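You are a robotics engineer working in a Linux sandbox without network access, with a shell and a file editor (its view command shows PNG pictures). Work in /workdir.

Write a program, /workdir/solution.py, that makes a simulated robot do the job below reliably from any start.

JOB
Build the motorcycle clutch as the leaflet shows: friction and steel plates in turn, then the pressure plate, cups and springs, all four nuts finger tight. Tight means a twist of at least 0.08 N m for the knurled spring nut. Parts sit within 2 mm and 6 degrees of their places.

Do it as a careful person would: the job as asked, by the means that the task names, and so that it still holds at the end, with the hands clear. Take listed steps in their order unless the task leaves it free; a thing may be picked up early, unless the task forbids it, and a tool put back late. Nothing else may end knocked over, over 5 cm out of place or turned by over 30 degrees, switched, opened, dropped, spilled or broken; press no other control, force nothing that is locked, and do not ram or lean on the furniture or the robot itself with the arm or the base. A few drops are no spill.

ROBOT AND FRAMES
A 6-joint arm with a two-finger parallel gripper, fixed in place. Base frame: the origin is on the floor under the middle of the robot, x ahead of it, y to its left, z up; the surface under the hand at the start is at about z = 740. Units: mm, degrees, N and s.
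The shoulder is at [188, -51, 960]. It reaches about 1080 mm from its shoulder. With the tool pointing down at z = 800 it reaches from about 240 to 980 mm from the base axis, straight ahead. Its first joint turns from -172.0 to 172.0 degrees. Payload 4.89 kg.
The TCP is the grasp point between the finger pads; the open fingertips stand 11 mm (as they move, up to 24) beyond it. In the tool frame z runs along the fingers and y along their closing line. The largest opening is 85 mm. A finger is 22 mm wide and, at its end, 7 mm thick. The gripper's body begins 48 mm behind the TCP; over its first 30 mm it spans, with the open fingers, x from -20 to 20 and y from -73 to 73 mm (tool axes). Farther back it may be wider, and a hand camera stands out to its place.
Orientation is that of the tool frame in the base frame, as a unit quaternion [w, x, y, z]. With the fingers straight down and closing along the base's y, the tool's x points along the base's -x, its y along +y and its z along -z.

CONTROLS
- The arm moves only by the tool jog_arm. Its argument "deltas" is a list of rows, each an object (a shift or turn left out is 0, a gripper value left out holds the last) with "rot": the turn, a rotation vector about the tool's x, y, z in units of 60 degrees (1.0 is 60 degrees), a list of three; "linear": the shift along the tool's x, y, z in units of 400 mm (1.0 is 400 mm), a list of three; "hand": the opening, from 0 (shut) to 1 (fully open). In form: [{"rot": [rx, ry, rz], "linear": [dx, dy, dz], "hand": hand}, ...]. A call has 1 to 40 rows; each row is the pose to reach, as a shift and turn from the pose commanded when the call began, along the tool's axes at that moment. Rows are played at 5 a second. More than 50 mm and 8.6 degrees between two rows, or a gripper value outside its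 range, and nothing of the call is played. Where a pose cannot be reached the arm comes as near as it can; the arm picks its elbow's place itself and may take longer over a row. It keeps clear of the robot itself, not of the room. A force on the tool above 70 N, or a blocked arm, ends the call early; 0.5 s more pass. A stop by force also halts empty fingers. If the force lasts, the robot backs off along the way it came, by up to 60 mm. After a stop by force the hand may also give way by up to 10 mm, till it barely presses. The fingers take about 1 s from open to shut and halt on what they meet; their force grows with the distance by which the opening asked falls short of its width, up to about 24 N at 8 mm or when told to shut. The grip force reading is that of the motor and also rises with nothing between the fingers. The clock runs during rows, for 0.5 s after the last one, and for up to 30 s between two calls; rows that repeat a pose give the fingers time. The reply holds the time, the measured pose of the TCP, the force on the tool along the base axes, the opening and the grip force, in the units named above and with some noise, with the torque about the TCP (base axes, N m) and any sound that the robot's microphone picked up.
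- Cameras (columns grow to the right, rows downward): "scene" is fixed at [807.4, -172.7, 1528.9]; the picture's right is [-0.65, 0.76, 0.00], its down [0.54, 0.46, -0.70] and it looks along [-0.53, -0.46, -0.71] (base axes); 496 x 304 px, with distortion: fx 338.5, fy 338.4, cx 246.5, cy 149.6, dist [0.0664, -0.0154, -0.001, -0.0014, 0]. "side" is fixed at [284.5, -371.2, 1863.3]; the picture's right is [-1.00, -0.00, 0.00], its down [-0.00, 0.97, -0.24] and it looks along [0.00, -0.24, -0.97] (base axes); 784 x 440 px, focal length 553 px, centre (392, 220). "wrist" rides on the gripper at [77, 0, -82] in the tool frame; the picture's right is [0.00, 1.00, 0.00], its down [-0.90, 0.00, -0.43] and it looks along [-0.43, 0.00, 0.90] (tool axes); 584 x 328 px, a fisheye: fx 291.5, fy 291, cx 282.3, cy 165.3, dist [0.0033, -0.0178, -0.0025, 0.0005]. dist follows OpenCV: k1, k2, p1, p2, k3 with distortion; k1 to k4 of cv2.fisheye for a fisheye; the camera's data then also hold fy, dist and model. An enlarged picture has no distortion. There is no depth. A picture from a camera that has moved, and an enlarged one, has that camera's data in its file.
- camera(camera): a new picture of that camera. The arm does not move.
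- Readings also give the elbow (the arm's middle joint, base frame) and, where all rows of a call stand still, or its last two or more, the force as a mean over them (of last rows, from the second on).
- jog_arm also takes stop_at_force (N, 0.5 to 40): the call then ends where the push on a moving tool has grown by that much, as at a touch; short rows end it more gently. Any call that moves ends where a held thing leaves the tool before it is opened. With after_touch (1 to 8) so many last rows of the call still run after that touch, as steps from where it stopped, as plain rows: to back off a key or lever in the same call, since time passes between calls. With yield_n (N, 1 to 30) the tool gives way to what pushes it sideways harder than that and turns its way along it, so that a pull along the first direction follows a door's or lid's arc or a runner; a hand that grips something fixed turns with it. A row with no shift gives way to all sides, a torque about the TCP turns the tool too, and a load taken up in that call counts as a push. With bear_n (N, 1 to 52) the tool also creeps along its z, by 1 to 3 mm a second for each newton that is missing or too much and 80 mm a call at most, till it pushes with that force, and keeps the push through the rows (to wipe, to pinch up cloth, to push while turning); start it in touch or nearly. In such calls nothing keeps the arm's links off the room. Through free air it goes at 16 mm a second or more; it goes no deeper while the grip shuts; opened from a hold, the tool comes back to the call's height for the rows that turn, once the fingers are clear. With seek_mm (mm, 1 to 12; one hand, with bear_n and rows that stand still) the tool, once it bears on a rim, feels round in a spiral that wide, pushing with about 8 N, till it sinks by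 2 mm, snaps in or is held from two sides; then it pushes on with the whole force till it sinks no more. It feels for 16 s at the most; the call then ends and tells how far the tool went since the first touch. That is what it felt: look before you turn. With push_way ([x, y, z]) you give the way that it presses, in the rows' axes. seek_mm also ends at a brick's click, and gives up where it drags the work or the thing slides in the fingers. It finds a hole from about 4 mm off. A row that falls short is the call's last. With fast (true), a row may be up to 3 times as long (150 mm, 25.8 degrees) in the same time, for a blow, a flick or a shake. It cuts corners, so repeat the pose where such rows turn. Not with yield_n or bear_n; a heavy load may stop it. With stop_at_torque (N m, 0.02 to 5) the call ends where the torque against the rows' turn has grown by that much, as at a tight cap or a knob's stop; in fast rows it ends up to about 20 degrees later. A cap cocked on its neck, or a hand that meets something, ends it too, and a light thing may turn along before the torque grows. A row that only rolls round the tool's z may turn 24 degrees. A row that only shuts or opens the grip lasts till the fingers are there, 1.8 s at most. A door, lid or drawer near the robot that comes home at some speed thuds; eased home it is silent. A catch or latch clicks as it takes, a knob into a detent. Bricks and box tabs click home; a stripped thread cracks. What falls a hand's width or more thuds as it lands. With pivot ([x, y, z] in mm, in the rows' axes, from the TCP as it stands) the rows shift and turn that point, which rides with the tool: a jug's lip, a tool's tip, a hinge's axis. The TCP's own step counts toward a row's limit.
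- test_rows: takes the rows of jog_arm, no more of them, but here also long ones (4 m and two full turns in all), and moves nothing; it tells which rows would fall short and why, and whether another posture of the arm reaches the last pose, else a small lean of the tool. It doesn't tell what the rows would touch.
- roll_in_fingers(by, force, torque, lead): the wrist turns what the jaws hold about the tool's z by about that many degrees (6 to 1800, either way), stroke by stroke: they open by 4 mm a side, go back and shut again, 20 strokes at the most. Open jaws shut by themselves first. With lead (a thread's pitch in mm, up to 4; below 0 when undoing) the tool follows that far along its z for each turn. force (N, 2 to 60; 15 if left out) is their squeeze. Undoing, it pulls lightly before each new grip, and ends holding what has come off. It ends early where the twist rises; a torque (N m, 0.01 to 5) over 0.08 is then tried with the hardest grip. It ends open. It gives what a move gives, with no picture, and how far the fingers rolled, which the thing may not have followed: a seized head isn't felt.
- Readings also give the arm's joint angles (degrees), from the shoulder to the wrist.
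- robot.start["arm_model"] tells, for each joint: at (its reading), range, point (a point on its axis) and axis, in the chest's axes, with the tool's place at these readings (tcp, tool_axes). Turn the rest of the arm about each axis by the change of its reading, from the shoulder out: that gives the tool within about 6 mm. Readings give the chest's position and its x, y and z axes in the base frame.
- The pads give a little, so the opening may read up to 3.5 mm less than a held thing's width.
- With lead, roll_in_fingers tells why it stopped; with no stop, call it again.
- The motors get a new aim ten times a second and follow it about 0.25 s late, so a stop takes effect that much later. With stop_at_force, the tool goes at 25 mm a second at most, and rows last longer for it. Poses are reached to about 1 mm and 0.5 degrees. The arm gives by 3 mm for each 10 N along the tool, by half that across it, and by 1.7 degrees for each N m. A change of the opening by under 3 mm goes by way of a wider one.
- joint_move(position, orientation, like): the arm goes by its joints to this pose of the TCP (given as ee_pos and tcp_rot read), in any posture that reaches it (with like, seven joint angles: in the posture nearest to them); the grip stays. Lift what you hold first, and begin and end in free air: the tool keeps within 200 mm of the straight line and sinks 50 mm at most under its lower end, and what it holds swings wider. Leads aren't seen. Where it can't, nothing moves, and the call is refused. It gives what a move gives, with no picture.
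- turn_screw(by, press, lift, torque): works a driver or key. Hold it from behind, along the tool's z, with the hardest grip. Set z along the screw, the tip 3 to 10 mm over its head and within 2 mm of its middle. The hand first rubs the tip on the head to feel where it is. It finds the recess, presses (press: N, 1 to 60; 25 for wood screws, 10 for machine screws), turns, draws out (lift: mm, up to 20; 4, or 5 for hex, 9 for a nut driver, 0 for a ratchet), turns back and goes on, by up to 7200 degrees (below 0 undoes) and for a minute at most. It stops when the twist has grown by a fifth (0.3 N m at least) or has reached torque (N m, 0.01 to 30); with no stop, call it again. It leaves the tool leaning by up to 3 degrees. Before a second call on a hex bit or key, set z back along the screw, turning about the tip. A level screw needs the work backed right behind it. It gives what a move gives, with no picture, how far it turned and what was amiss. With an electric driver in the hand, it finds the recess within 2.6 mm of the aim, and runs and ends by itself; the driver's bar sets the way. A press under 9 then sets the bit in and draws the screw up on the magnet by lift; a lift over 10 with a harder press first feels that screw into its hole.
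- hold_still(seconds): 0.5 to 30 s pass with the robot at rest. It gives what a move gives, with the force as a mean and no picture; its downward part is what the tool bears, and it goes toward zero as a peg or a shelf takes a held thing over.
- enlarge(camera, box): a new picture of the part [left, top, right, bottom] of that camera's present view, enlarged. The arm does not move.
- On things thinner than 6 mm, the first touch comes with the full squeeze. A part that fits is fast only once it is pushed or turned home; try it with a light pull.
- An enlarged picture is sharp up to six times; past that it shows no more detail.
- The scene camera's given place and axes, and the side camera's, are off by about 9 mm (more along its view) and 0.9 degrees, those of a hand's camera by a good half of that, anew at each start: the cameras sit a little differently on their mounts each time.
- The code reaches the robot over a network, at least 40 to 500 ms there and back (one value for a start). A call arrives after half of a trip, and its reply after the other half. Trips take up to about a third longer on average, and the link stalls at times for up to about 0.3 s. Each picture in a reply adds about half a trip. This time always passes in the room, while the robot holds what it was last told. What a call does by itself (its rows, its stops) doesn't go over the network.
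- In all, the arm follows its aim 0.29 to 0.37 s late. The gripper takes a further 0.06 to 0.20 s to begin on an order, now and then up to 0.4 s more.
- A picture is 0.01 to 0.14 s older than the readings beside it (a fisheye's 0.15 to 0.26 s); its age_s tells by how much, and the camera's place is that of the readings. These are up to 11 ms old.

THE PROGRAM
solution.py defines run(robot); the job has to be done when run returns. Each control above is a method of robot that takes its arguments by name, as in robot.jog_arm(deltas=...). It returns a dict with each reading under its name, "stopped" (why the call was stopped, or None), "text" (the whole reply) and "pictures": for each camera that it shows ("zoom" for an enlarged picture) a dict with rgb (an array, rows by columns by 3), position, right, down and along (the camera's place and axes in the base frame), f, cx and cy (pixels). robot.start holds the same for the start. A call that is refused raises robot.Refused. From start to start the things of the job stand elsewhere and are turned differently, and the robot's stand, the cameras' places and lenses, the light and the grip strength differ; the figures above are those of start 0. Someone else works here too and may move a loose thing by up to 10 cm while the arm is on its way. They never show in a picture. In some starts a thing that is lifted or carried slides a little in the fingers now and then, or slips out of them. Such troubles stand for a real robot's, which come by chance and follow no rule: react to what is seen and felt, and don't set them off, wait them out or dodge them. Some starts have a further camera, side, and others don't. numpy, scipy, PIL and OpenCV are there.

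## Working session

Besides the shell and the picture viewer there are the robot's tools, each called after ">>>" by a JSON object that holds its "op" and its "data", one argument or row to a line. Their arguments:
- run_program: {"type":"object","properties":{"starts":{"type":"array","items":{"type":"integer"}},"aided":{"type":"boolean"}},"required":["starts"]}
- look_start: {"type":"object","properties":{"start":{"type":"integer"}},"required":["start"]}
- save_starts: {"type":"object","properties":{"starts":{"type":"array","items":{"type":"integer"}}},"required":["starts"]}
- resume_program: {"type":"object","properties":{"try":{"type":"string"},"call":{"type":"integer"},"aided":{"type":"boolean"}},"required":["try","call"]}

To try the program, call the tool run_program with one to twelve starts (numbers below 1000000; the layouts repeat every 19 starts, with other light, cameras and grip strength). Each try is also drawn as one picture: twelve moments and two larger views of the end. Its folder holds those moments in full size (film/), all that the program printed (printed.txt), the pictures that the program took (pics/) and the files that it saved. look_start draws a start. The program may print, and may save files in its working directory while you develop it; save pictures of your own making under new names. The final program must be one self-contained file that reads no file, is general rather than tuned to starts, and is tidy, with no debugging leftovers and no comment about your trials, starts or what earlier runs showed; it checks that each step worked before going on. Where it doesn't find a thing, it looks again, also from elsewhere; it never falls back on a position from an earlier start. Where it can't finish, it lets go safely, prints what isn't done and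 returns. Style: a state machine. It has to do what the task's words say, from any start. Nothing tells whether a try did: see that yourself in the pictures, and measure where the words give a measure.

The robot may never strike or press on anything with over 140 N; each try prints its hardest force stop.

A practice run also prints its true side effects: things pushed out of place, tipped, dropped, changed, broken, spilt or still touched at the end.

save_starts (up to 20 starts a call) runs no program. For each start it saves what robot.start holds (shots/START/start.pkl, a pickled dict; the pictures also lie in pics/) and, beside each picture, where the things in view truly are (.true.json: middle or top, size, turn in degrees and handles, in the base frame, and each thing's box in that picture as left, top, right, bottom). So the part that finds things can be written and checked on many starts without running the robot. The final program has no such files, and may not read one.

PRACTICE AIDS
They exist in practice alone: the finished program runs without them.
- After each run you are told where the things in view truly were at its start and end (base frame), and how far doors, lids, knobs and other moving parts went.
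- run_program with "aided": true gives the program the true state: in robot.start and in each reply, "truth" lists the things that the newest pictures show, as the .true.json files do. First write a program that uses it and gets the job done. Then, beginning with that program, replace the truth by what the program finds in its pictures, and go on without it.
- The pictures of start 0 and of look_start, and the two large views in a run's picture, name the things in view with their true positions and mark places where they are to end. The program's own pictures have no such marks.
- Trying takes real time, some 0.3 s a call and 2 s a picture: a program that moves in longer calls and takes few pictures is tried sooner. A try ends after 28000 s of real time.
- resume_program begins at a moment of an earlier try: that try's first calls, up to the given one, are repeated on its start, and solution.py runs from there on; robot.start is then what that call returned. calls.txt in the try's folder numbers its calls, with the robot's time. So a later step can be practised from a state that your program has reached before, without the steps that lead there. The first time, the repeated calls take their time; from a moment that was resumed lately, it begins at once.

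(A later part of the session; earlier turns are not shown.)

```bash
cd /workdir; cat src/60_bench.py src/65_places.py src/70_arm.py
```

```text
# ---------------------------------------------------------------- the bench and what is in the way

LEAFLET_SLOPE, LEAFLET_HEIGHT = 62.0, 280.0


def basket_shell():
    ticks = np.linspace(-BASE_HALF, BASE_HALF, 51)
    base = np.array([(x, y, BASE_Z) for x in ticks for y in ticks if np.hypot(x, y) > GEAR_R - 2])
    bolts = copies(ring_points(0, 7, BASE_Z + 6) + [88, 0, 0], 4, 45)
    studs = copies(tube_points(3.0, WALL_Z, STUD_Z) + [STUD_CIRCLE, 0, 0], 4, 45)
    return np.vstack([base, bolts, studs, tube_points(GEAR_R, 15, GEAR_Z, 4.0), ring_points(72, GEAR_R, GEAR_Z, 3.0),
                      tube_points(WALL_OUT, 34, WALL_Z, 5.0), ring_points(WALL_IN, WALL_OUT, WALL_Z),
                      ring_points(HUB_IN, SPLINE_R, HUB_Z, 3.3)])


class Bench:
    """What is known of the bench. Its frame is the basket's, with y toward the robot."""

    def __init__(self, basket):
        self.shell = basket_shell()
        self.corners = box_corners(hand_boxes(MAX_OPENING, 0))
        self.loose, self.seated, self.gone, self.vacated = [], [], [], []
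        self.rails = np.zeros((0, 3))
        self.place_basket(basket)

    def place_basket(self, basket):
        facing = bearing(basket[:3, 3]) + 90
        self.frame = pose(basket[:3, 3], rot_z(facing + wrap(yaw_of(basket) - facing, 90)))
        self.z = self.frame[2, 3]
        self.leaflet, self.leaflet_half = self.frame @ pose([0, -120, 0]), 420.0

    def at(self, x, y, z=0.0):
        return apply(self.frame, [x, y, z])

    def leaflet_gap(self, points):
        x, y, z = np.moveaxis(apply(inverse(self.leaflet), points), -1, 0)
        c, s, _ = heading(LEAFLET_SLOPE)
        return np.max([y * s + z * c, abs(x) - self.leaflet_half, z - LEAFLET_HEIGHT], 0)

    def open_at(self, point):
        """Whether a loose part can stand at this point of the bench."""
        return span(point, self.frame[:3, 3]) > GEAR_R and self.leaflet_gap([point[0], point[1], self.z]) > 0

    def on_lid(self, point):
        """Whether a point lies over the pressure plate, away from its knob and the parts already seated."""
        return span(point, self.frame[:3, 3]) < WALL_IN and all(span(point, part.middle) > 6 for part in self.seated)

    def off_seat(self, point):
        """Whether a plate with its middle here is out of the pack."""
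        return span(point, self.frame[:3, 3]) > 4 and self.leaflet_gap(point) > 0

    def room(self, frames, load=()):
        """Per tool pose, how far the hand and its load stay above all that may stand on the bench."""
        points = np.vstack([self.corners, np.reshape(load, (-1, 3))])
        points = np.einsum('nij,kj->nki', frames[:, :3, :3], points) + frames[:, None, :3, 3]
        distance = np.linalg.norm(points[..., :2] - self.frame[:2, 3], axis=-1)
        highest = max([part.middle[2] + part.kind.radius * np.sin(np.radians(tilt_of(part.frame)))
                       for part in self.loose], default=0.0)
        ceiling = np.maximum(self.z + np.clip(160 - 0.6 * distance, 50, 96), highest + 22)
        return np.minimum(points[..., 2] - ceiling, self.leaflet_gap(points) - 12).min(1)

    def raised(self, frame, load=()):
        """The tool pose, lifted till it is free to travel."""
        lifted = np.array([shifted(frame, rise * UP) for rise in range(0, 160, 3)])
        room = self.room(lifted, load)
        return lifted[np.argmax(np.minimum(room, 0.5))]

    def obstacles(self, near, without=None):
        parts = [part for part in self.loose + self.seated if part is not without]
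        points = np.vstack([apply(self.frame, self.shell), self.rails] + [part.shell for part in parts])
        distance = np.linalg.norm(points[:, :2] - near[:2], axis=1)
        return points[distance < 130 + np.maximum(0, points[:, 2] - near[2])]

    def gap(self, frame, boxes, points):
        """The least distance between the hand and these points or the leaflet."""
        local = apply(inverse(frame), points)
        local[:, 1] = abs(local[:, 1])
        least = self.leaflet_gap(apply(frame, box_corners(boxes))).min() - 4
        for low, high in boxes:
            beyond = np.maximum(low - local, local - high)
            close = beyond[beyond.max(1) < 8]
            if len(close):
                least = min(least, np.where(close.max(1) > 0, np.linalg.norm(np.maximum(close, 0), axis=1),
                                            close.max(1)).min())
        return min(least, 8.0)

    def hides(self, eye, points):
        """The share of the points that the basket hides from the eye."""
        local = apply(inverse(self.frame), points[:, None] + (eye - points)[:, None] * np.linspace(0.01, 0.4, 30)[:, None])
        r, z = np.hypot(local[..., 0], local[..., 1]), local[..., 2]
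        return float((((r < WALL_OUT) & (z < WALL_Z)) | ((r < GEAR_R) & (z < GEAR_Z))).any(1).mean())

    def note(self, view, found, spot, reach):
        """Takes in what a view shows, and forgets what it shows to be gone."""
        for part in list(self.loose):
            again = next((new for new in found if same_place(new, part)), None)
            if again is not None:
                if self.clarity(again) > 0.7 * self.clarity(part) or again.kind is not part.kind and again.score > part.score:
                    part.kind, part.frame, part.view, part.score = again.kind, again.frame, view, again.score
                part.last_seen = view
                found.remove(again)
            elif (span(part.middle, spot) < reach and view.sees(part.shell[::25]).all()
                  and self.hides(view.origin, part.shell[::25]) < 0.2 and not self.covering(part)
                  and sweep(view, part.kind, part.frame, np.zeros((1, 3)), 2.0)[0] < 0.1):
                self.forget(part)
        knobs = [part for part in self.loose + found if part.kind is PRESSURE]
        self.loose = [part for part in self.loose + found if not isinstance(part.kind, Round)
                      or all(span(part.middle, knob.middle) > 16 for knob in knobs)]

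    def forget(self, part):
        self.loose.remove(part)
        if not part.doubtful:
            self.gone.append(part)

    def has_room_for(self, part):
        """Whether the part can be where it seems: not inside the basket, nor where another one is."""
        x, y, z = apply(inverse(self.frame) @ part.frame, part.kind.shell).T
        r, full = np.hypot(x, y), isinstance(part.kind, Round)
        inside = (r < GEAR_R - 3) & (z < GEAR_Z - 3) | (r < WALL_OUT - 3) & (z < (LID_Z if full else FLOOR_Z) - 4)
        others = self.loose + [other for other in self.seated if isinstance(other.kind, Round)]
        return inside.mean() < 0.03 and not any(same_place(part, other) and abs(part.middle[2] - other.middle[2]) < 12
                                                for other in others)

    @staticmethod
    def clarity(part):
        return part.score * part.view.pixels_per_mm(part.middle) if part.view else 0.0

    def covering(self, part):
        """The loose parts that lie on this one."""
        if isinstance(part.kind, Round):
            return []
        own = part.shell
        return [other for other in self.loose if other is not part
                and span(other.middle, part.middle) < other.kind.radius + part.kind.radius
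                and self.lies_on(other, own)]

    @staticmethod
    def lies_on(other, points):
        theirs = other.shell
        distance, nearest = cKDTree(points[:, :2]).query(theirs[:, :2], distance_upper_bound=2.0)
        over = np.isfinite(distance)
        return over.sum() > 2 and np.median(theirs[over, 2] - points[nearest[over], 2]) > 0.5


# ---------------------------------------------------------------- grips

LEANS = (0, 10, -10, 20, -20, 28, -28, 35, -35, 42, -42, 48, -48)


def pinch(lean, sink, width, aside=0.0):
    """The tool's pose in a contact frame, with the fingers' lowest corner `sink` below the contact."""
    rotation, sign, angle = tool_down(0, lean), 1 if lean >= 0 else -1, np.radians(abs(lean))
    low = -sink * np.tan(angle)
    high = min(sink / max(np.tan(angle), 1e-6), 2 * FINGER_HALF / np.cos(angle) + low)
    corner = [sign * (low + high) / 2 + aside, 0, -sink]
    return pose(corner - rotation @ [-sign * FINGER_HALF, 0, tip_length(width)], rotation)


class Grip:
    """A way to hold a part: the tool's pose in the part's frame and the opening to come with.

    Only a square grip serves for putting the part in. A low one is taken with the fingertips on
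    the bench, and one that `lays` can only put the part down on its side.
    """

    def __init__(self, tool, width, square=False, low=False, lays=False):
        self.tool, self.width, self.opening = tool, width, width
        self.square, self.low, self.lays = square, low, lays


def turning_grips(kind, inverted):
    """Slanted grips that give a fallen part a quarter turn, and plain ones that move it as it lies."""
    contacts, width, aside = kind.contacts(), kind.width, -6.0
    if inverted:
        contacts = [pose(4 * UP, contact[:3, :3] @ turn([180, 0, 0])) for contact in contacts]
        width, aside = 2 * kind.flanks[0][0], 6.0
    for side, contact in itertools.product((1, -1), contacts):
        for lean in (45, 40, 50):
            held = pose(rotation=tool_down(0, side * lean)) @ pose([side * aside, 0, 4.0 - tip_length(width)])
            yield 3 * abs(lean - 45), Grip(contact @ held, width, lays=inverted)
        for lean, back in itertools.product(() if inverted else (90, 70, 110), (5.0, 0.0)):
            held = pose(-back * UP, tool_down(0, side * lean)) @ pose([0, 0, 3.5 - tip_length(width)])
            yield 120 + abs(lean - 90) - back, Grip(contact @ held, width, lays=True)


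def grips_on(part):
    """All grips on the part, each with a cost."""
    kind, tilt = part.kind, tilt_of(part.frame)
    if isinstance(kind, Round) and tilt > 30:
        yield from turning_grips(kind, tilt > 135)
    asides = (0, 4, -4, 7, -7) if isinstance(kind, Round) else (0,)
    for lean, (rank, sink), aside in itertools.product(LEANS, enumerate(kind.sinks), asides):
        square, low = not lean and not aside, isinstance(kind, Plate) and sink < kind.height / 2
        if tilt > 60 or lean and (aside or low):
            continue
        cost = 12 * rank + 150 * low + (0 if square else 70 + abs(lean) + 3 * abs(aside))
        held = pinch(lean, sink + kind.lean_sink * min(1, abs(lean) / 28), kind.width, aside)
        for contact in kind.contacts():
            yield cost, Grip(contact @ held, kind.width, square, low)


def hand_gap(bench, frame, boxes, points):
    """The hand's least gap to the points, at this pose and on its way down to it."""
    return min(bench.gap(shifted(frame, rise * UP), boxes, points) for rise in (0, 12, 30))


def plan_grip(bench, part, tool, serves):
    """The cheapest grip that the arm reaches, that touches nothing else and that `serves`."""
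    options = list(grips_on(part))
    frames = np.array([part.frame @ grip.tool for _, grip in options])
    reach = np.minimum(reach_margin(frames), reach_margin([shifted(frame, 45 * UP) for frame in frames]))
    costs = (np.array([cost for cost, _ in options]) + 2 * np.maximum(0, 6 - reach)
             + 0.5 * travel_cost(arm_coordinates(frames), arm_coordinates(tool)))
    costs[(reach < -1) | (frames[:, 2, 2] > -0.55)] = np.inf
    floor = bench.z + (MAT_Z if part.underside() > bench.z + 2 else 0)
    best = (np.inf, None)
    for k in np.argsort(costs):
        grip, frame = options[k][1], frames[k]
        if costs[k] >= best[0]:
            break
        points = bench.obstacles(apply(frame, [0, 0, 24]), part)
        for slack in (6.0, 4.0, 2.5):
            boxes = hand_boxes(grip.width + 2 * slack, grip.width)
            if apply(frame, box_corners(boxes))[:, 2].min() < floor + (-2.0 if grip.low else 0.3):
                break
            gap = hand_gap(bench, shifted(frame, 1.5 * grip.low * UP), boxes, points)
            cost = costs[k] + 1.5 * (6 - slack) ** 2 + 2 * max(0, 5 - gap) ** 2
            if gap > 0.8 and cost < best[0] and serves(grip):
                grip.opening = grip.width + 2 * slack
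                best = (cost, grip)
            if gap > 5:
                break
    return best[1]


# ---------------------------------------------------------------- where parts go

STEPS = [FRICTION, STEEL] * 3 + [FRICTION, PRESSURE] + [CUP] * 4 + [SPRING] * 4 + [NUT] * 4
STUDS = copies(np.array([[STUD_CIRCLE, 0.0, 0.0]]), 4, 45)
PACK_Z = FLOOR_Z + sum(kind.height for kind in STEPS[:7])
LID_Z = PACK_Z + PRESSURE.disc
SEAT_Z = {PRESSURE: PACK_Z, CUP: LID_Z - 18.4, SPRING: LID_Z - 16.7, NUT: STUD_Z - 1.0}
LEDGE_Z = {FRICTION: WALL_Z, STEEL: WALL_Z, PRESSURE: LID_Z - 1.0, CUP: LID_Z, SPRING: LID_Z + 1.7, NUT: 0.0}
ENTRY_Z = {PRESSURE: WALL_Z + 3, CUP: STUD_Z + 2, SPRING: STUD_Z + 2, NUT: STUD_Z + 3}
HOVER_Z = {PRESSURE: PACK_Z + 1.5, CUP: LID_Z + 1.0, SPRING: LID_Z + 2.0}
RELEASE_SLACK, NUT_TRAVEL = 4.0, 5.3


def turns_of(kind, frame):
    return [frame @ pose(rotation=rot_z(angle)) for angle in np.arange(0, 360, kind.period)]


def seats_for(bench, kind):
    """The places in the clutch that are open to the next part of this kind."""
    if isinstance(kind, Plate):
        return [bench.frame @ pose([0, 0, FLOOR_Z + sum(part.kind.height for part in bench.seated)])]
    if kind is PRESSURE:
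        return [bench.frame @ pose(SEAT_Z[kind] * UP)]
    seats = [bench.frame @ pose(stud + SEAT_Z[kind] * UP) for stud in STUDS]
    if kind is CUP:
        holes = apply(bench.seated[STEPS.index(PRESSURE)].frame, STUDS)
        seats = [shifted(seat, (min(holes, key=lambda hole: span(hole, seat[:3, 3])) - seat[:3, 3]) * [0.6, 0.6, 0])
                 for seat in seats]
    if kind is SPRING:
        cups = [part.middle for part in bench.seated if part.kind is CUP]
        seats = [shifted(seat, (min(cups, key=lambda cup: span(cup, seat[:3, 3])) - seat[:3, 3]) * [0.8, 0.8, 0])
                 for seat in seats]
    return [seat for seat in seats
            if not any(part.kind is kind and span(part.middle, seat[:3, 3]) < 10 for part in bench.seated)]


def spare_places(bench, part, lays):
    """Free places on the bench from which the part can be taken with a better grip."""
    places = bench.vacated
    if isinstance(part.kind, Round):
        stances = [pose(rotation=rot_z(yaw)) @ lying(part.kind) for yaw in (45, 90, 135)] if lays else [np.eye(4)]
        places = [bench.frame @ pose([x, y, 0]) @ stance
                  for y in (130, 160, 190, 220) for x in (0, -30, 30, -60, 60) for stance in stances]
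    others = [other for other in bench.loose if other is not part]
    gaps = [min([span(place[:3, 3], other.middle) - other.kind.radius for other in others], default=np.inf)
            - part.kind.radius for place in places]
    return [place for place, gap in zip(places, gaps) if gap > max(12, min(30, max(gaps) - 5))]


def plan_release(bench, kind, held, width, places, tool, ledge):
    """The place and the tool's pose for letting go of a part that sits at `held` in the tool frame.

    The fingertips stay above the ledge, and the part slides the rest of the way.
    """
    if not places:
        return None
    options = np.array([turned for place in places for turned in turns_of(kind, place)])
    frames = options @ inverse(held)
    boxes = hand_boxes(width + 2 * RELEASE_SLACK, width)
    lowest = (frames[:, 2, :3] @ box_corners(boxes).T).min(1) + frames[:, 2, 3]
    drops = np.maximum(0, ledge + 1.2 - lowest)
    frames[:, 2, 3] += drops
    reach = np.minimum(reach_margin(frames), reach_margin([shifted(frame, 60 * UP) for frame in frames]))
    costs = travel_cost(arm_coordinates(frames), arm_coordinates(tool)) + 0.5 * np.maximum(0, 30 - reach) + 3 * drops
    costs[(reach < 0) | (frames[:, 2, 2] > -0.55)] = np.inf
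    best = (np.inf, None)
    for k in np.argsort(costs):
        if costs[k] >= best[0]:
            break
        points = bench.obstacles(options[k][:3, 3])
        gap = hand_gap(bench, frames[k], boxes, points[points[:, 2] > ledge + 0.5])
        cost = costs[k] + 2 * max(0, 5 - gap) ** 2
        if gap > 1.0 and cost < best[0]:
            best = (cost, (options[k], frames[k]))
    return best[1]


# ---------------------------------------------------------------- the arm

ROW_MM, ROW_DEGREES, ROWS_PER_CALL = 42.0, 8.0, 40
STIFFNESS = 3.3


def steps_between(a, b, row_mm=ROW_MM):
    """How many rows the way from a to b takes."""
    return max(np.linalg.norm(b[:3, 3] - a[:3, 3]) / row_mm,
               np.linalg.norm(turn_vector(a[:3, :3].T @ b[:3, :3])) / ROW_DEGREES)


def straight(a, b, row_mm=ROW_MM):
    count = max(1, int(np.ceil(steps_between(a, b, row_mm))))
    return [between(a, b, k / count) for k in range(1, count + 1)]


def travel_cost(a, b):
    """Roughly the rows needed between poses given as arm coordinates."""
    return np.linalg.norm((a - b) / [3.0, ROW_MM, ROW_MM, ROW_DEGREES, ROW_DEGREES, ROW_DEGREES], axis=-1)


def through(stations):
    """Poses, one for each row, on straight lines through the given arm coordinates."""
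    legs = [np.linspace(a, b, 2 + int(4 * travel_cost(a, b)))[1:] for a, b in zip(stations, stations[1:])]
    frames = frames_from(np.vstack([stations[0]] + legs))
    shift = np.linalg.norm(np.diff(frames[:, :3, 3], axis=0), axis=1)
    cosine = (np.einsum('nij,nij->n', frames[:-1, :3, :3], frames[1:, :3, :3]) - 1) / 2
    turned = np.degrees(np.arccos(np.clip(cosine, -1, 1)))
    rows = np.r_[0, np.cumsum(np.maximum(shift / ROW_MM, turned / ROW_DEGREES))]
    ends = np.cumsum([0] + [len(leg) for leg in legs])
    marks = np.concatenate([np.linspace(rows[a], rows[b], 1 + int(np.ceil(rows[b] - rows[a] - 1e-3)))[1:]
                            for a, b in zip(ends, ends[1:])])
    coordinates = np.vstack([stations[0]] + legs)
    return frames_from(np.stack([np.interp(np.r_[0, marks], rows, column) for column in coordinates.T], 1))


def plan_route(start, goal, room):
    """Rows from start to goal within the arm's reach; `room` tells each pose's room to spare."""
    a, b = arm_coordinates([start, goal])
    random = np.random.default_rng(0)
    plans = [np.array([a, b])]
    for out, pitch, rise, first, last in [(0, 0, rise, 0, 1) for rise in (0, 30, 70, 120, 190)] + list(
            random.uniform([-100, -35, 0, -0.4, 0.6], [280, 10, 190, 0.4, 1.4], (600, 5))):
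        stations = a + (b - a) * np.clip([0, first, random.uniform(first, last), last, 1], 0, 1)[:, None]
        stations[2] += [0, out, 0, pitch, 0, 0]
        stations[1:4, 2] = np.maximum(stations[1:4, 2], min(a[2], b[2]) + rise)
        plans.append(stations)
    least_reach = min(0.0, reach_margin([start, goal]).min() - 1.5)
    least_room = min(0.0, room(np.array([start, goal])).min() - 1.5)
    for stations in sorted(plans, key=lambda plan: travel_cost(plan[1:], plan[:-1]).sum()):
        frames = through(stations)
        if reach_margin(frames).min() >= least_reach and room(frames).min() >= least_room:
            return list(frames[1:]) or [goal]
    return None


class Arm:
    """The robot's controls in terms of poses in the base frame."""

    def __init__(self, robot):
        self.robot = robot
        self._read(robot.start)
        self.aim, self.opening = self.tool, min(self.width, MAX_OPENING)
        self.lens = robot.start['pictures']['wrist']
        self.mounts = [inverse(self.tool) @ camera_frame(self.lens)]
        self.mount_error, self.tint = np.eye(4), np.ones(3)

    def _read(self, reply):
        w, x, y, z = reply['tcp_rot']
        self.tool = pose(reply['ee_pos'], Rotation.from_quat([x, y, z, w]).as_matrix())
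        self.width = reply['grip_width']
        self.force = np.array(reply['contact_force'], float)
        self.reply = reply

    @property
    def mount(self):
        """The hand camera's given pose in the tool frame."""
        mounts = np.array(self.mounts)
        return pose(np.median(mounts[:, :3, 3], 0), Rotation.from_matrix(mounts[:, :3, :3]).mean().as_matrix())

    def _call(self, control, **arguments):
        try:
            self._read(control(**arguments))
        except self.robot.Refused as refusal:
            self._read(self.robot.hold_still(seconds=0.5))
            self.aim = self.tool
            raise Trouble(f'the robot refused a move: {refusal}')

    def play(self, frames, opening=None, **options):
        """Plays the poses as rows; False if something ended them early."""
        self.opening = self.opening if opening is None else float(np.clip(opening, 0, MAX_OPENING))
        frames = list(frames)
        while frames:
            rows, back = [], inverse(self.aim)
            for frame in frames[:ROWS_PER_CALL]:
                step = back @ frame
                rotation = turn_vector(step[:3, :3])
                if np.linalg.norm(rotation) > 165:
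                    break
                rows.append({'linear': (step[:3, 3] / 400).tolist(), 'rot': (rotation / 60).tolist(),
                             'hand': self.opening / MAX_OPENING})
            self._call(self.robot.jog_arm, deltas=rows, **options)
            self.aim, frames = frames[len(rows) - 1], frames[len(rows):]
            if self.reply['stopped'] or 'out of reach' in self.reply['text']:
                self.aim = self.tool
                return False
        return True

    def move(self, goal, opening=None, rest=0, row_mm=ROW_MM, **options):
        return self.play(straight(self.aim, goal, row_mm) + [goal] * rest, opening, **options)

    def settle(self, goal, tolerance, least=0, point=(0.0, 0.0, 0.0), degrees=0.6):
        """Brings a point that rides with the tool close to where the goal has it.

        The arm stops a little differently each time, so it comes again and again,
        `least` times or more, and aims off by its mean error.
        """
        point, errors = pose(point), []
        for attempt in range(30):
            errors.append(step_between(self.aim @ point, self.tool @ point))
            miss = step_between(goal @ point, self.tool @ point)
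            size = max(np.hypot(*miss[:2]) / tolerance, abs(miss[2]) / 0.8, np.linalg.norm(miss[3:]) / degrees)
            if attempt >= least and size < 1 + attempt / 25:
                return
            aim = nudged(goal @ point, -np.mean(errors, 0)) @ inverse(point)
            if not self.play([shifted(aim, 2 * UP), aim, aim]):
                raise Trouble('the arm cannot settle')

    def sink(self, depth, slack, row_mm=1.5):
        """Goes straight down; where something holds the tool up, it feels for a way past.

        True if it came within `slack` of that depth.
        """
        line, end = self.aim, self.tool[2, 3] - depth
        for attempt in range(7):
            goal = shifted(line, (attempt > 0) * 0.6 * heading(137.0 * attempt) - depth * UP)
            top = shifted(goal, (self.aim[2, 3] + (attempt > 0) - goal[2, 3]) * UP)
            self.play([top] + straight(top, goal, row_mm) + [goal], stop_at_force=5)
            if self.tool[2, 3] < end + slack:
                return True
        return False

    def ease(self):
        """Rises till the tool no longer presses down."""
        for _ in range(3):
            if self.force[2] < 2:
                return
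            self.move(shifted(self.aim, self.force[2] / STIFFNESS * UP), rest=2)

    def set_fingers(self, opening):
        self.play([self.aim] * 3, opening)

    def rub(self, radius, force):
        """Rubs round in small circles, pressing down lightly."""
        self.play([self.aim] * 8 + [shifted(self.aim, radius * min(1, k / 12) * heading(45 * k)) for k in range(30)],
                  bear_n=force)
        self.aim = self.tool

    def roll(self, by, force, torque, lead):
        self._call(self.robot.roll_in_fingers, by=by, force=force, torque=torque, lead=lead)
        self.aim, self.opening = self.tool, self.width

    def picture(self, point, radius):
        """An enlarged hand-camera view of the ball of that radius round a point."""
        local = apply(inverse(self.tool @ self.mount @ self.mount_error), point)
        height, width = self.lens['rgb'].shape[:2]
        half = np.clip(self.lens['f'] * np.arctan2(radius, np.linalg.norm(local)), 30, height / 2)
        middle = np.clip(lens_project(self.lens, local), half, [width - half, height - half])
        aside = np.sqrt(max(self.lens['f'] ** 2 - (abs(middle[1] - self.lens['cy']) + half) ** 2, half ** 2)) - half
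        middle[0] = np.clip(middle[0], self.lens['cx'] - aside, self.lens['cx'] + aside)
        box = [int(round(value)) for value in (*(middle - half), *(middle + half))]
        picture = self.robot.enlarge(camera='wrist', box=box)['pictures']['zoom']
        self.mounts = self.mounts[-14:] + [inverse(self.tool) @ camera_frame(picture)]
        return View(picture, self.mount_error, camera_frame(picture) @ inverse(self.mount),
                    self.width, self.tint)

    def viewpoints(self, point, distance, rotations, above=11.0, aside=0.0):
        """Tool poses with these axes from which the hand camera sees the point so many degrees off its axis."""
        seen_at = apply(self.mount @ self.mount_error, distance * turn([above, aside, 0])[:, 2])
        return np.array([pose(point - rotation @ seen_at, rotation) for rotation in rotations])
```

```bash
cd /workdir; cat src/80_job.py
```

```text
# ---------------------------------------------------------------- the job

LOOKS = np.array([tool_down(yaw, lean) @ turn([roll, 0, 0]) for yaw in range(0, 360, 20)
                  for lean in (-10, 2, 14, 26, 38) for roll in (-30, -15, 0, 15, 30)])
CALIBRATION_LOOKS = (  # the tool's yaw, lean and roll; the basket's distance and its angles off the camera's axis
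    (0, 10, 0, 260, 11, 24), (0, 10, 0, 260, 11, -24), (-30, -22, 0, 230, 11, 0), (-80, 5, 15, 250, 11, 0),
    (-90, 0, 0, 190, 0, 18), (-90, 0, 0, 190, 0, -18), (0, 0, 0, 190, 0, -18), (0, 0, 0, 190, 0, 18),
    (0, 25, -22, 230, 11, 0), (40, 10, 22, 230, 11, 0), (90, 0, 0, 190, 0, 18), (90, 0, 0, 190, 0, -18))
SURVEY_SPOTS = ((0, -30), (300, -40), (320, 170), (0, 190), (-300, 170), (-300, -40))
SEARCH_SPOTS = ((0, 0), (0, 120), (0, -115), (110, 0), (-110, 0), (0, 250), (200, 260), (-200, 260), (200, -120), (-200, -120),
                (400, 260), (-400, 260), (420, -110), (-420, -110), (200, 80), (-200, 80), (420, 80), (-420, 80))
TIGHT, NUT_PITCH, RUB_RADIUS = 0.15, 1.0, 54.0
MOST_SETBACKS, MOST_FIXES = 14, 4


class Job:
    """The state machine: each state does one thing and returns the next state."""

    def __init__(self, robot):
        self.robot, self.arm = robot, Arm(robot)
        self.bench = self.part = self.grip = self.held = self.place = self.release = self.dropped = self.lead = None
        self.setbacks = self.searches = self.fixes = self.count_before_drop = 0
        self.tight = False

    def run(self):
        state = self.find_basket
        while state:
            try:
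                state = state()
            except Trouble as trouble:
                print(f'{state.__name__}: {trouble}')
                self.setbacks += 1
                state = None if state == self.retreat else self.retreat if state == self.give_up else self.recover
        undone = STEPS[len(self.bench.seated) if self.bench else 0:]
        print('not done: ' + ', '.join(kind.name for kind in undone) if undone else 'the clutch is built')

    # ---- moving and looking

    def load(self):
        return () if self.held is None else apply(self.held, self.part.kind.shell[::7])

    def holding(self):
        return self.held is not None and self.arm.width > self.grip.width - 5

    def play(self, frames, opening=None):
        if not self.arm.play(frames, opening):
            raise Trouble(self.arm.reply['stopped'] or 'a pose is out of reach')
        if self.held is not None and not self.holding():
            raise Trouble(f'the {self.part.kind.name} slipped out')

    def go(self, goal, opening=None):
        """Travels to the goal, high enough to pass over everything."""
        arm, bench, load = self.arm, self.bench, self.load()
        start, end = bench.raised(arm.aim, load), bench.raised(goal, load)
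        route = plan_route(start, end, lambda frames: bench.room(frames, load))
        if route is None:
            raise Trouble('no route')
        if start[2, 3] > arm.aim[2, 3] + 1:
            self.play(straight(arm.aim, start, 20))
        if end[2, 3] > goal[2, 3] + 1:
            route += straight(end, goal, 20)
        self.play(route + [goal] * 2, opening)

    def look_from(self, frames, costs, point, radius):
        """A view of the point from the cheapest of these tool poses that is within reach."""
        costs = costs + travel_cost(arm_coordinates(frames), arm_coordinates(self.arm.aim))
        costs[(reach_margin(frames) < 3) | (self.bench.room(frames) < 0)] = np.inf
        if not np.isfinite(costs.min()):
            return None
        self.go(frames[np.argmin(costs)], MAX_OPENING)
        return self.arm.picture(point, radius)

    def look(self, point, distance, radius=np.inf, attempt=0, facing=None):
        """A view of the point from about straight above; later attempts look from other sides."""
        arm = self.arm
        eyes = (arm.viewpoints(point, distance, LOOKS) @ arm.mount)[:, :3, 3]
        wanted = UP + (0.3 * heading(137.0 * attempt) if attempt else 0)
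        cosine = (eyes - point) @ wanted / distance / np.linalg.norm(wanted)
        costs = np.degrees(np.arccos(np.clip(cosine, -1, 1))) ** 2 / (8 if attempt else 40)
        if facing is not None:
            costs += abs(wrap(np.degrees(np.arctan2(-LOOKS[:, 1, 0], -LOOKS[:, 0, 0])) - facing)) / 3
        if 75 < span(point, self.bench.at(0, 0)) < 130:
            around_it = point + ring_points(8, 8, 0, 8)
            costs += [30 * self.bench.hides(eye, around_it) for eye in eyes]
        for farther in (1.0, 1.2, 1.5):
            view = self.look_from(arm.viewpoints(point, distance * farther, LOOKS), costs, point, radius)
            if view is not None:
                return view
        raise Trouble('no place to look from')

    def take_in(self, view, point, reach):
        """Notes the loose parts that the view shows within reach of the point."""
        bench = self.bench
        spot = np.array([point[0], point[1], bench.z])
        found = find_plates(view, spot, reach, bench.open_at) + find_small(view, spot, reach, bench.open_at)
        found += [confirm(view, part.kind, part.frame, part.kind.sigma) for part in bench.loose
                  if span(part.middle, spot) < reach and (tilt_of(part.frame) > 5 or part.middle[2] > bench.z + 30)]
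        bench.note(view, distinct(found), spot, reach - 10)

    def seek_fallen(self, view, spot, reach, kind):
        """Notes the likeliest part of that kind that the view shows in any other stance, or on the clutch."""
        bench = self.bench
        if isinstance(kind, Round):
            found = find_fallen(view, spot, reach, bench.open_at, kind)
            if span(spot, bench.at(0, 0)) < reach + 40:
                lid = bench.at(0, 0, LID_Z)
                found += find_small(view, lid, WALL_OUT, bench.on_lid, [kind])
                found += find_fallen(view, lid, WALL_OUT, bench.on_lid, kind)
        else:
            found = find_fallen(view, spot, reach, bench.off_seat, kind)
        found = [part for part in distinct(found) if bench.has_room_for(part)]
        print('   fallen', [(desc(inverse(bench.frame) @ part.frame), round(part.score, 2)) for part in found[:4]])
        for part in found[:1]:
            part.doubtful = True
            bench.loose.append(part)

    # ---- states

    def find_basket(self):
        arm = self.arm
        scene = View(self.robot.camera(camera='scene')['pictures']['scene'])
        for _, guess in spot_basket(scene, SHOULDER, 1100, 5.0)[:3]:
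            self.bench = Bench(guess)
            view = self.look(guess[:3, 3] + 40 * UP, 360, attempt=self.setbacks,
                             facing=bearing(guess[:3, 3]) - 15)
            basket = locate_basket(view, guess)
            if basket is not None:
                self.bench.place_basket(basket)
                return self.calibrate
        self.bench = None
        raise Trouble('the basket is not in sight')

    def calibrate(self):
        """Views the basket from many sides, to learn its pose and how the hand camera sits on its mount."""
        arm, bench = self.arm, self.bench
        basket, views, fits, misfit = bench.frame, [], [], np.inf
        for yaw, lean, roll, distance, above, aside in CALIBRATION_LOOKS:
            middle, scales = apply(basket, 45 * UP), list(itertools.product((1, 0.7), (1, 0.6, 0.2)))
            rotations = [tool_down(bearing(middle) - 15 + yaw * a, lean * b) @ turn([roll * b, 0, 0]) for a, b in scales]
            view = self.look_from(arm.viewpoints(middle, distance, rotations, above, aside),
                                  np.array([50 * (1 - a) + 75 * (1 - b) for a, b in scales]), middle, 90)
            if view is not None:
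                fit, agreement = fit_pose([view], BASKET, basket, [5, 5, 6, 0.8, 0.8, 1.5])
                if agreement > 0.6:
                    views.append(view)
                    fits.append(fit)
                    arm.mount_error, basket, misfit = solve_mount(views, fits, BASKET)
        if len(views) < 8 or misfit > 0.7:
            self.bench, arm.mount_error = None, np.eye(4)
            raise Trouble('the views of the basket disagree')
        print('   calibrated', len(views), misfit, desc(basket))
        arm.tint = tint_of(views, fits)
        bench.place_basket(basket)
        return self.survey

    def survey(self):
        bench = self.bench
        views = [self.look(bench.at(x, y), 400, facing=yaw_of(bench.frame) - 90) for x, y in SURVEY_SPOTS]
        bench.leaflet, bench.leaflet_half = find_leaflet(views, bench.frame) or (bench.leaflet, bench.leaflet_half)
        bench.rails = find_rails(views, bench.frame)
        for view, (x, y) in zip(views, SURVEY_SPOTS):
            self.take_in(view, bench.at(x, y), 240)
        return self.choose

    def search(self):
        """Looks for a missing part: where it was last, in the clutch, then all over the bench."""
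        bench, kind = self.bench, self.missing()
        lead = next((part.middle for part in reversed(bench.gone) if part.kind is kind), None)
        spots = [bench.at(x, y) for x, y in SEARCH_SPOTS]
        if lead is not None:
            spots = [np.r_[lead[:2], bench.z]] + sorted(spots, key=lambda spot: span(spot, lead))
        if not np.array_equal(lead, self.lead):
            self.lead, self.searches = lead, 0
        attempt, index = divmod(self.searches, len(spots))
        if attempt > 1:
            print(f'a {kind.name} is nowhere to be found')
            return self.retreat
        self.searches += 1
        view = self.look(spots[index] + 20 * UP, 260, attempt=attempt)
        if kind is STEPS[len(bench.seated)] and span(spots[index], bench.at(0, 0)) < 90:
            for seat in seats_for(bench, kind):
                frame = self.seen_in(view, kind, seat)
                if frame is not None and kind is not NUT:
                    self.note_seated(Part(kind, frame))
        self.take_in(view, spots[index], 150)
        if self.missing() is kind:
            self.seek_fallen(view, spots[index], 150, kind)
        return self.choose

    def missing(self):
        """The kind of part that has to be found before the work can go on."""
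        bench = self.bench
        known = [part.kind for part in bench.loose + bench.seated]
        if self.dropped and known.count(self.dropped) < self.count_before_drop:
            return self.dropped
        kind = STEPS[len(bench.seated)]
        return None if any(part.kind is kind for part in bench.loose) else kind

    def choose(self):
        """Picks the part for the next step, or one that is in its way."""
        bench = self.bench
        if len(bench.seated) == len(STEPS) or self.setbacks > MOST_SETBACKS:
            return self.retreat
        if self.missing():
            return self.search
        options = ([part for part in bench.loose if span(part.middle, bench.at(0, 0)) < WALL_OUT + part.kind.radius
                    and part.middle[2] > bench.z + GEAR_Z]
                   or [part for part in bench.loose if part.kind is STEPS[len(bench.seated)]])
        self.part = min(options, key=lambda part: span(part.middle, bench.at(0, 60))
                        + 150 * (part.failures + len(bench.covering(part)) - 4 * part.doubtful))
        for _ in range(3):
            self.part = next(iter(bench.covering(self.part)), self.part)
        return self.inspect

    def inspect(self):
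        """Looks closely at the part and its neighbours, and plans the grip."""
        bench, part = self.bench, self.part
        view = self.look(part.middle, 230, attempt=part.failures)
        self.take_in(view, part.middle, 130)
        if part in bench.loose and part.last_seen is not view:
            bench.forget(part)
            self.setbacks += 1
        if part not in bench.loose or bench.covering(part):
            return self.choose
        part.failures, part.doubtful = part.failures + 1, False
        if part.kind is PRESSURE:
            part.frame = best_turn(view, KNOB, part.frame, (0, 90))
        self.grip = plan_grip(bench, part, self.arm.aim, lambda grip: self.plan_place(inverse(grip.tool), grip))
        if self.grip is None:
            raise Trouble(f'no grip fits the {part.kind.name}')
        return self.pick

    def goes_in(self, grip):
        return grip.square and self.part.kind is STEPS[len(self.bench.seated)]

    def plan_place(self, held, grip, place=None):
        """Where the part goes with this grip, and the tool's pose for letting go of it."""
        bench, kind = self.bench, self.part.kind
        if self.goes_in(grip):
            places, ledge = seats_for(bench, kind), bench.z + LEDGE_Z[kind]
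        else:
            places, ledge = spare_places(bench, self.part, grip.lays), bench.z + (0 if isinstance(kind, Round) else MAT_Z)
        tool = self.part.frame @ grip.tool if self.held is None else self.arm.aim
        return plan_release(bench, kind, held, grip.width, places if place is None else [place], tool, ledge)

    def aim(self, place=None):
        plan = self.plan_place(self.held, self.grip, place)
        if plan is None:
            raise Trouble('no room to let go')
        self.place, self.release = plan

    def pick(self):
        arm, bench, part, grip = self.arm, self.bench, self.part, self.grip
        kind = part.kind
        self.go(shifted(part.frame @ grip.tool, 36 * UP), grip.opening)
        view = arm.picture(part.middle, kind.radius + 14)
        frame, agreement = fit_pose([part.view or view, view], kind, part.frame, kind.sigma)
        if agreement < 0.45 or span(frame[:3, 3], part.frame[:3, 3]) > 3.5:
            raise Trouble(f'the {kind.name} is not where it was')
        part.frame = frame
        near = shifted(frame @ grip.tool, 14 * UP)
        self.play(straight(arm.aim, near, 12) + [near])
        arm.settle(near, 1.0, 0 if grip.opening > grip.width + 10 else 3)
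        extra = 3.0 if grip.low else 0.0
        if not arm.sink(arm.tool[2, 3] - near[2, 3] + 14 + extra, 2.0 + extra, 2.0):
            raise Trouble(f'the fingers met something on the way to the {kind.name}')
        arm.ease()
        arm.set_fingers(0)
        if not -4.0 < arm.width - grip.width < 1.5:
            raise Trouble(f'the fingers hold {arm.width} mm, not a {kind.name}')
        self.held = inverse(arm.tool) @ part.frame
        self.held[1, 3] = inverse(grip.tool)[1, 3]
        bench.loose.remove(part)
        if grip.square and isinstance(kind, Plate) and tilt_of(frame) < 2.5 and abs(frame[2, 3] - bench.z - RAIL_Z) < 2:
            bench.vacated.append(frame)
        part.failures = 0
        return self.carry

    def see_held(self):
        """Measures how the part sits in the fingers; returns how far it has moved in them."""
        arm, kind, before = self.arm, self.part.kind, self.held
        view = arm.picture(apply(arm.tool @ before, [0, 0, kind.height / 2]), kind.radius + 14).from_tool()
        fits = [fit_pose([view], kind, before, np.multiply([0.7, 0.5, 0.7, 1, 1.5, 1], 1))]
        if fits[0][1] < 0.8:
            fits += [fit_pose([view], kind, before, np.multiply([1.5, 1, 1.5, 3, 4, 2], scale)) for scale in (1, 2.5)]
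        self.held, agreement = max(fits, key=lambda fit: fit[1] + 0.1 * (fit is fits[0]))
        if agreement < 0.45:
            self.held = before
            raise Trouble(f'the {kind.name} does not show in the fingers')
        return np.abs(apply(self.held, kind.shell) - apply(before, kind.shell)).max()

    def carry(self):
        self.play(straight(self.arm.aim, shifted(self.arm.aim, 15 * UP), 5))
        self.aim()
        self.go(self.bench.raised(self.release, self.load()))
        self.see_held()
        return self.insert if self.goes_in(self.grip) else self.set_aside

    def over_place(self, height):
        """The tool's pose that has the part over its place, its underside at least so high above the bench."""
        return shifted(self.release, max(0.0, self.bench.z + height - (self.release @ self.held)[2, 3]) * UP)

    def line_up(self, height, tolerance, least=0):
        """Brings the part over its place, and sees that it has not slid in the fingers meanwhile."""
        for _ in range(4):
            self.aim(self.place)
            above = self.over_place(height)
            self.play(straight(self.arm.aim, above, 10) + [above])
            self.arm.settle(above, tolerance, least, self.held[:3, 3], 0.6 if isinstance(self.part.kind, Round) else 0.3)
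            if self.see_held() < 0.6:
                return

    def lower(self, height, beyond, slack):
        """Takes the part down to that height, or by `beyond` more."""
        down = self.arm.sink(self.arm.tool[2, 3] - self.over_place(height)[2, 3] + beyond, slack + beyond)
        print('   lowered', down, self.arm.tool[:3, 3] - self.over_place(height)[:3, 3], self.arm.force)
        if not self.holding():
            raise Trouble(f'the {self.part.kind.name} slipped out')
        return down

    def let_go(self):
        self.arm.ease()
        self.arm.set_fingers(self.grip.width + 2 * RELEASE_SLACK)
        self.held = None

    def set_aside(self):
        part = self.part
        self.line_up(self.place[2, 3] - self.bench.z + 7, 1.5)
        self.lower(0.0, 0.5, 5.0)
        self.let_go()
        part.frame, part.view, part.failures = self.place, None, 0
        self.bench.loose.append(part)
        self.setbacks += 1
        return self.choose

    def insert(self):
        kind = self.part.kind
        self.fixes, hover = 0, HOVER_Z.get(kind, 0.0)
        if kind in ENTRY_Z:
            self.line_up(ENTRY_Z[kind], 1.0, 3)
            if not self.lower(hover, 2.0 * (kind is NUT), 2.5):
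                raise Trouble(f'the {kind.name} does not go down to its place')
        if kind is NUT:
            return self.tighten
        self.line_up(hover, 0.3 if isinstance(kind, Round) else 0.2)
        print('   release', step_between(self.release @ self.held, self.arm.tool @ self.held))
        self.let_go()
        return self.check

    def tighten(self):
        """Runs the nut down till the twist rises."""
        self.held = None
        for _ in range(5):
            self.arm.roll(1800, 15, TIGHT, NUT_PITCH)
            print({k: v for k, v in self.arm.reply.items() if k not in ('text', 'pictures', 'truth') and k[:5] not in 'joint chest elbow tcp_r'})
            if self.arm.reply['stopped']:
                break
        self.tight = 'torque asked for' in (self.arm.reply['stopped'] or '')
        return self.check

    def seen_in(self, view, kind, seat):
        """The pose of such a part if the view shows it well down in that seat, else None."""
        model = SPRING_TOP if kind is SPRING else kind
        seat = shifted(seat, -NUT_TRAVEL * (kind is NUT) * UP)
        frame, agreement = fit_pose([view], model, seat, kind.seat_sigma)
        offset = inverse(seat) @ frame
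        print('   sits', kind.name, desc(offset), 'a%.2f c%.2f' % (agreement, model.colour(view, frame)))
        coloured = model.colour(view, frame) > 0.3 or kind is NUT and agreement > 0.7
        if (agreement > 0.45 and coloured and np.hypot(*offset[:2, 3]) < 2
                and abs(offset[2, 3]) < kind.seat_slack and tilt_of(offset) < 2.5):
            return pose([*frame[:2, 3], seat[2, 3]], rot_z(yaw_of(frame)))

    def check(self):
        """Looks whether the part sits in its place, or is caught above it."""
        bench, part, kind = self.bench, self.part, self.part.kind
        for attempt in range(2 * self.fixes, 2 * self.fixes + 2):
            view = self.look(bench.at(0, 0, WALL_Z), 170, 80 if kind.radius > 20 else 55, attempt)
            frame = self.seen_in(view, kind, self.place)
            if frame is not None and (kind is not NUT or self.tight):
                self.note_seated(Part(kind, frame))
                return self.choose
        self.fixes += 1
        caught = find_caught(view, kind, self.place, bench.z + WALL_Z) if self.fixes <= MOST_FIXES else None
        if caught is not None:
            print('   caught', desc(inverse(bench.frame) @ caught.frame), caught.score)
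            part.frame = caught.frame
            return self.grip_nut_again if kind is NUT else self.rub_home
        self.note_drop(self.place)
        raise Trouble(f'the {kind.name} does not sit in its place')

    def rub_home(self):
        """Rubs a plate that is caught on the hub or the wall, at its high side, so that it drops."""
        frame, kind = self.part.frame, self.part.kind
        high = bearing(-frame[:3, 2]) + (0, 25, -25)[self.fixes % 3]
        spot = self.bench.at(0, 0) + RUB_RADIUS * heading(high)
        spot[2] = max(self.part.shell[:, 2].max(), self.bench.z + HUB_Z) + tip_length(0) + 3
        tools = np.array([pose(spot, tool_down(high + side)) for side in (90, -90)])
        self.go(tools[np.argmax(reach_margin(tools))], 0)
        self.arm.settle(tools[np.argmax(reach_margin(tools))], 0.6)
        self.arm.rub(2.0, 4)
        return self.check

    def grip_nut_again(self):
        """Takes hold of a nut that stands on its stud and is not yet tight."""
        tool = shifted(self.release, (self.part.frame[2, 3] - self.place[2, 3]) * UP)
        self.go(shifted(tool, 14 * UP), self.grip.width + 2 * RELEASE_SLACK)
        self.arm.settle(shifted(tool, 14 * UP), 1.0, 3)
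        return self.tighten if self.arm.sink(14, 2.0) else self.check

    def note_seated(self, part):
        self.bench.seated.append(part)
        self.setbacks = self.searches = 0

    def note_drop(self, frame):
        bench, part = self.bench, self.part
        part.frame, self.held, self.dropped = frame, None, part.kind
        known = 1 + sum(other.kind is part.kind for other in bench.loose + bench.seated)
        self.count_before_drop = min(known, STEPS.count(part.kind))
        bench.gone.append(part)

    def recover(self):
        arm = self.arm
        if self.bench is None:
            return self.find_basket if self.setbacks <= MOST_SETBACKS else None
        if self.holding():
            if self.setbacks > MOST_SETBACKS:
                return self.give_up
            self.part.failures += 1
            self.grip.square = self.grip.square and self.part.failures < 3
            return self.carry
        if self.held is not None:
            self.note_drop(arm.tool @ self.held)
        elif arm.opening < 1:
            arm.set_fingers(self.grip.opening)
        return self.choose

    def give_up(self):
        """Lowers the part till it rests on something, and lets go."""
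        underside = apply(self.arm.tool @ self.held, self.part.kind.shell)[:, 2].min()
        self.arm.move(shifted(self.arm.aim, (self.bench.z - underside) * UP), row_mm=4, stop_at_force=4)
        self.let_go()
        return self.retreat

    def retreat(self):
        self.look(self.bench.at(0, 0, 60), 330)
        return None


def run(robot):
    Job(robot).run()
```

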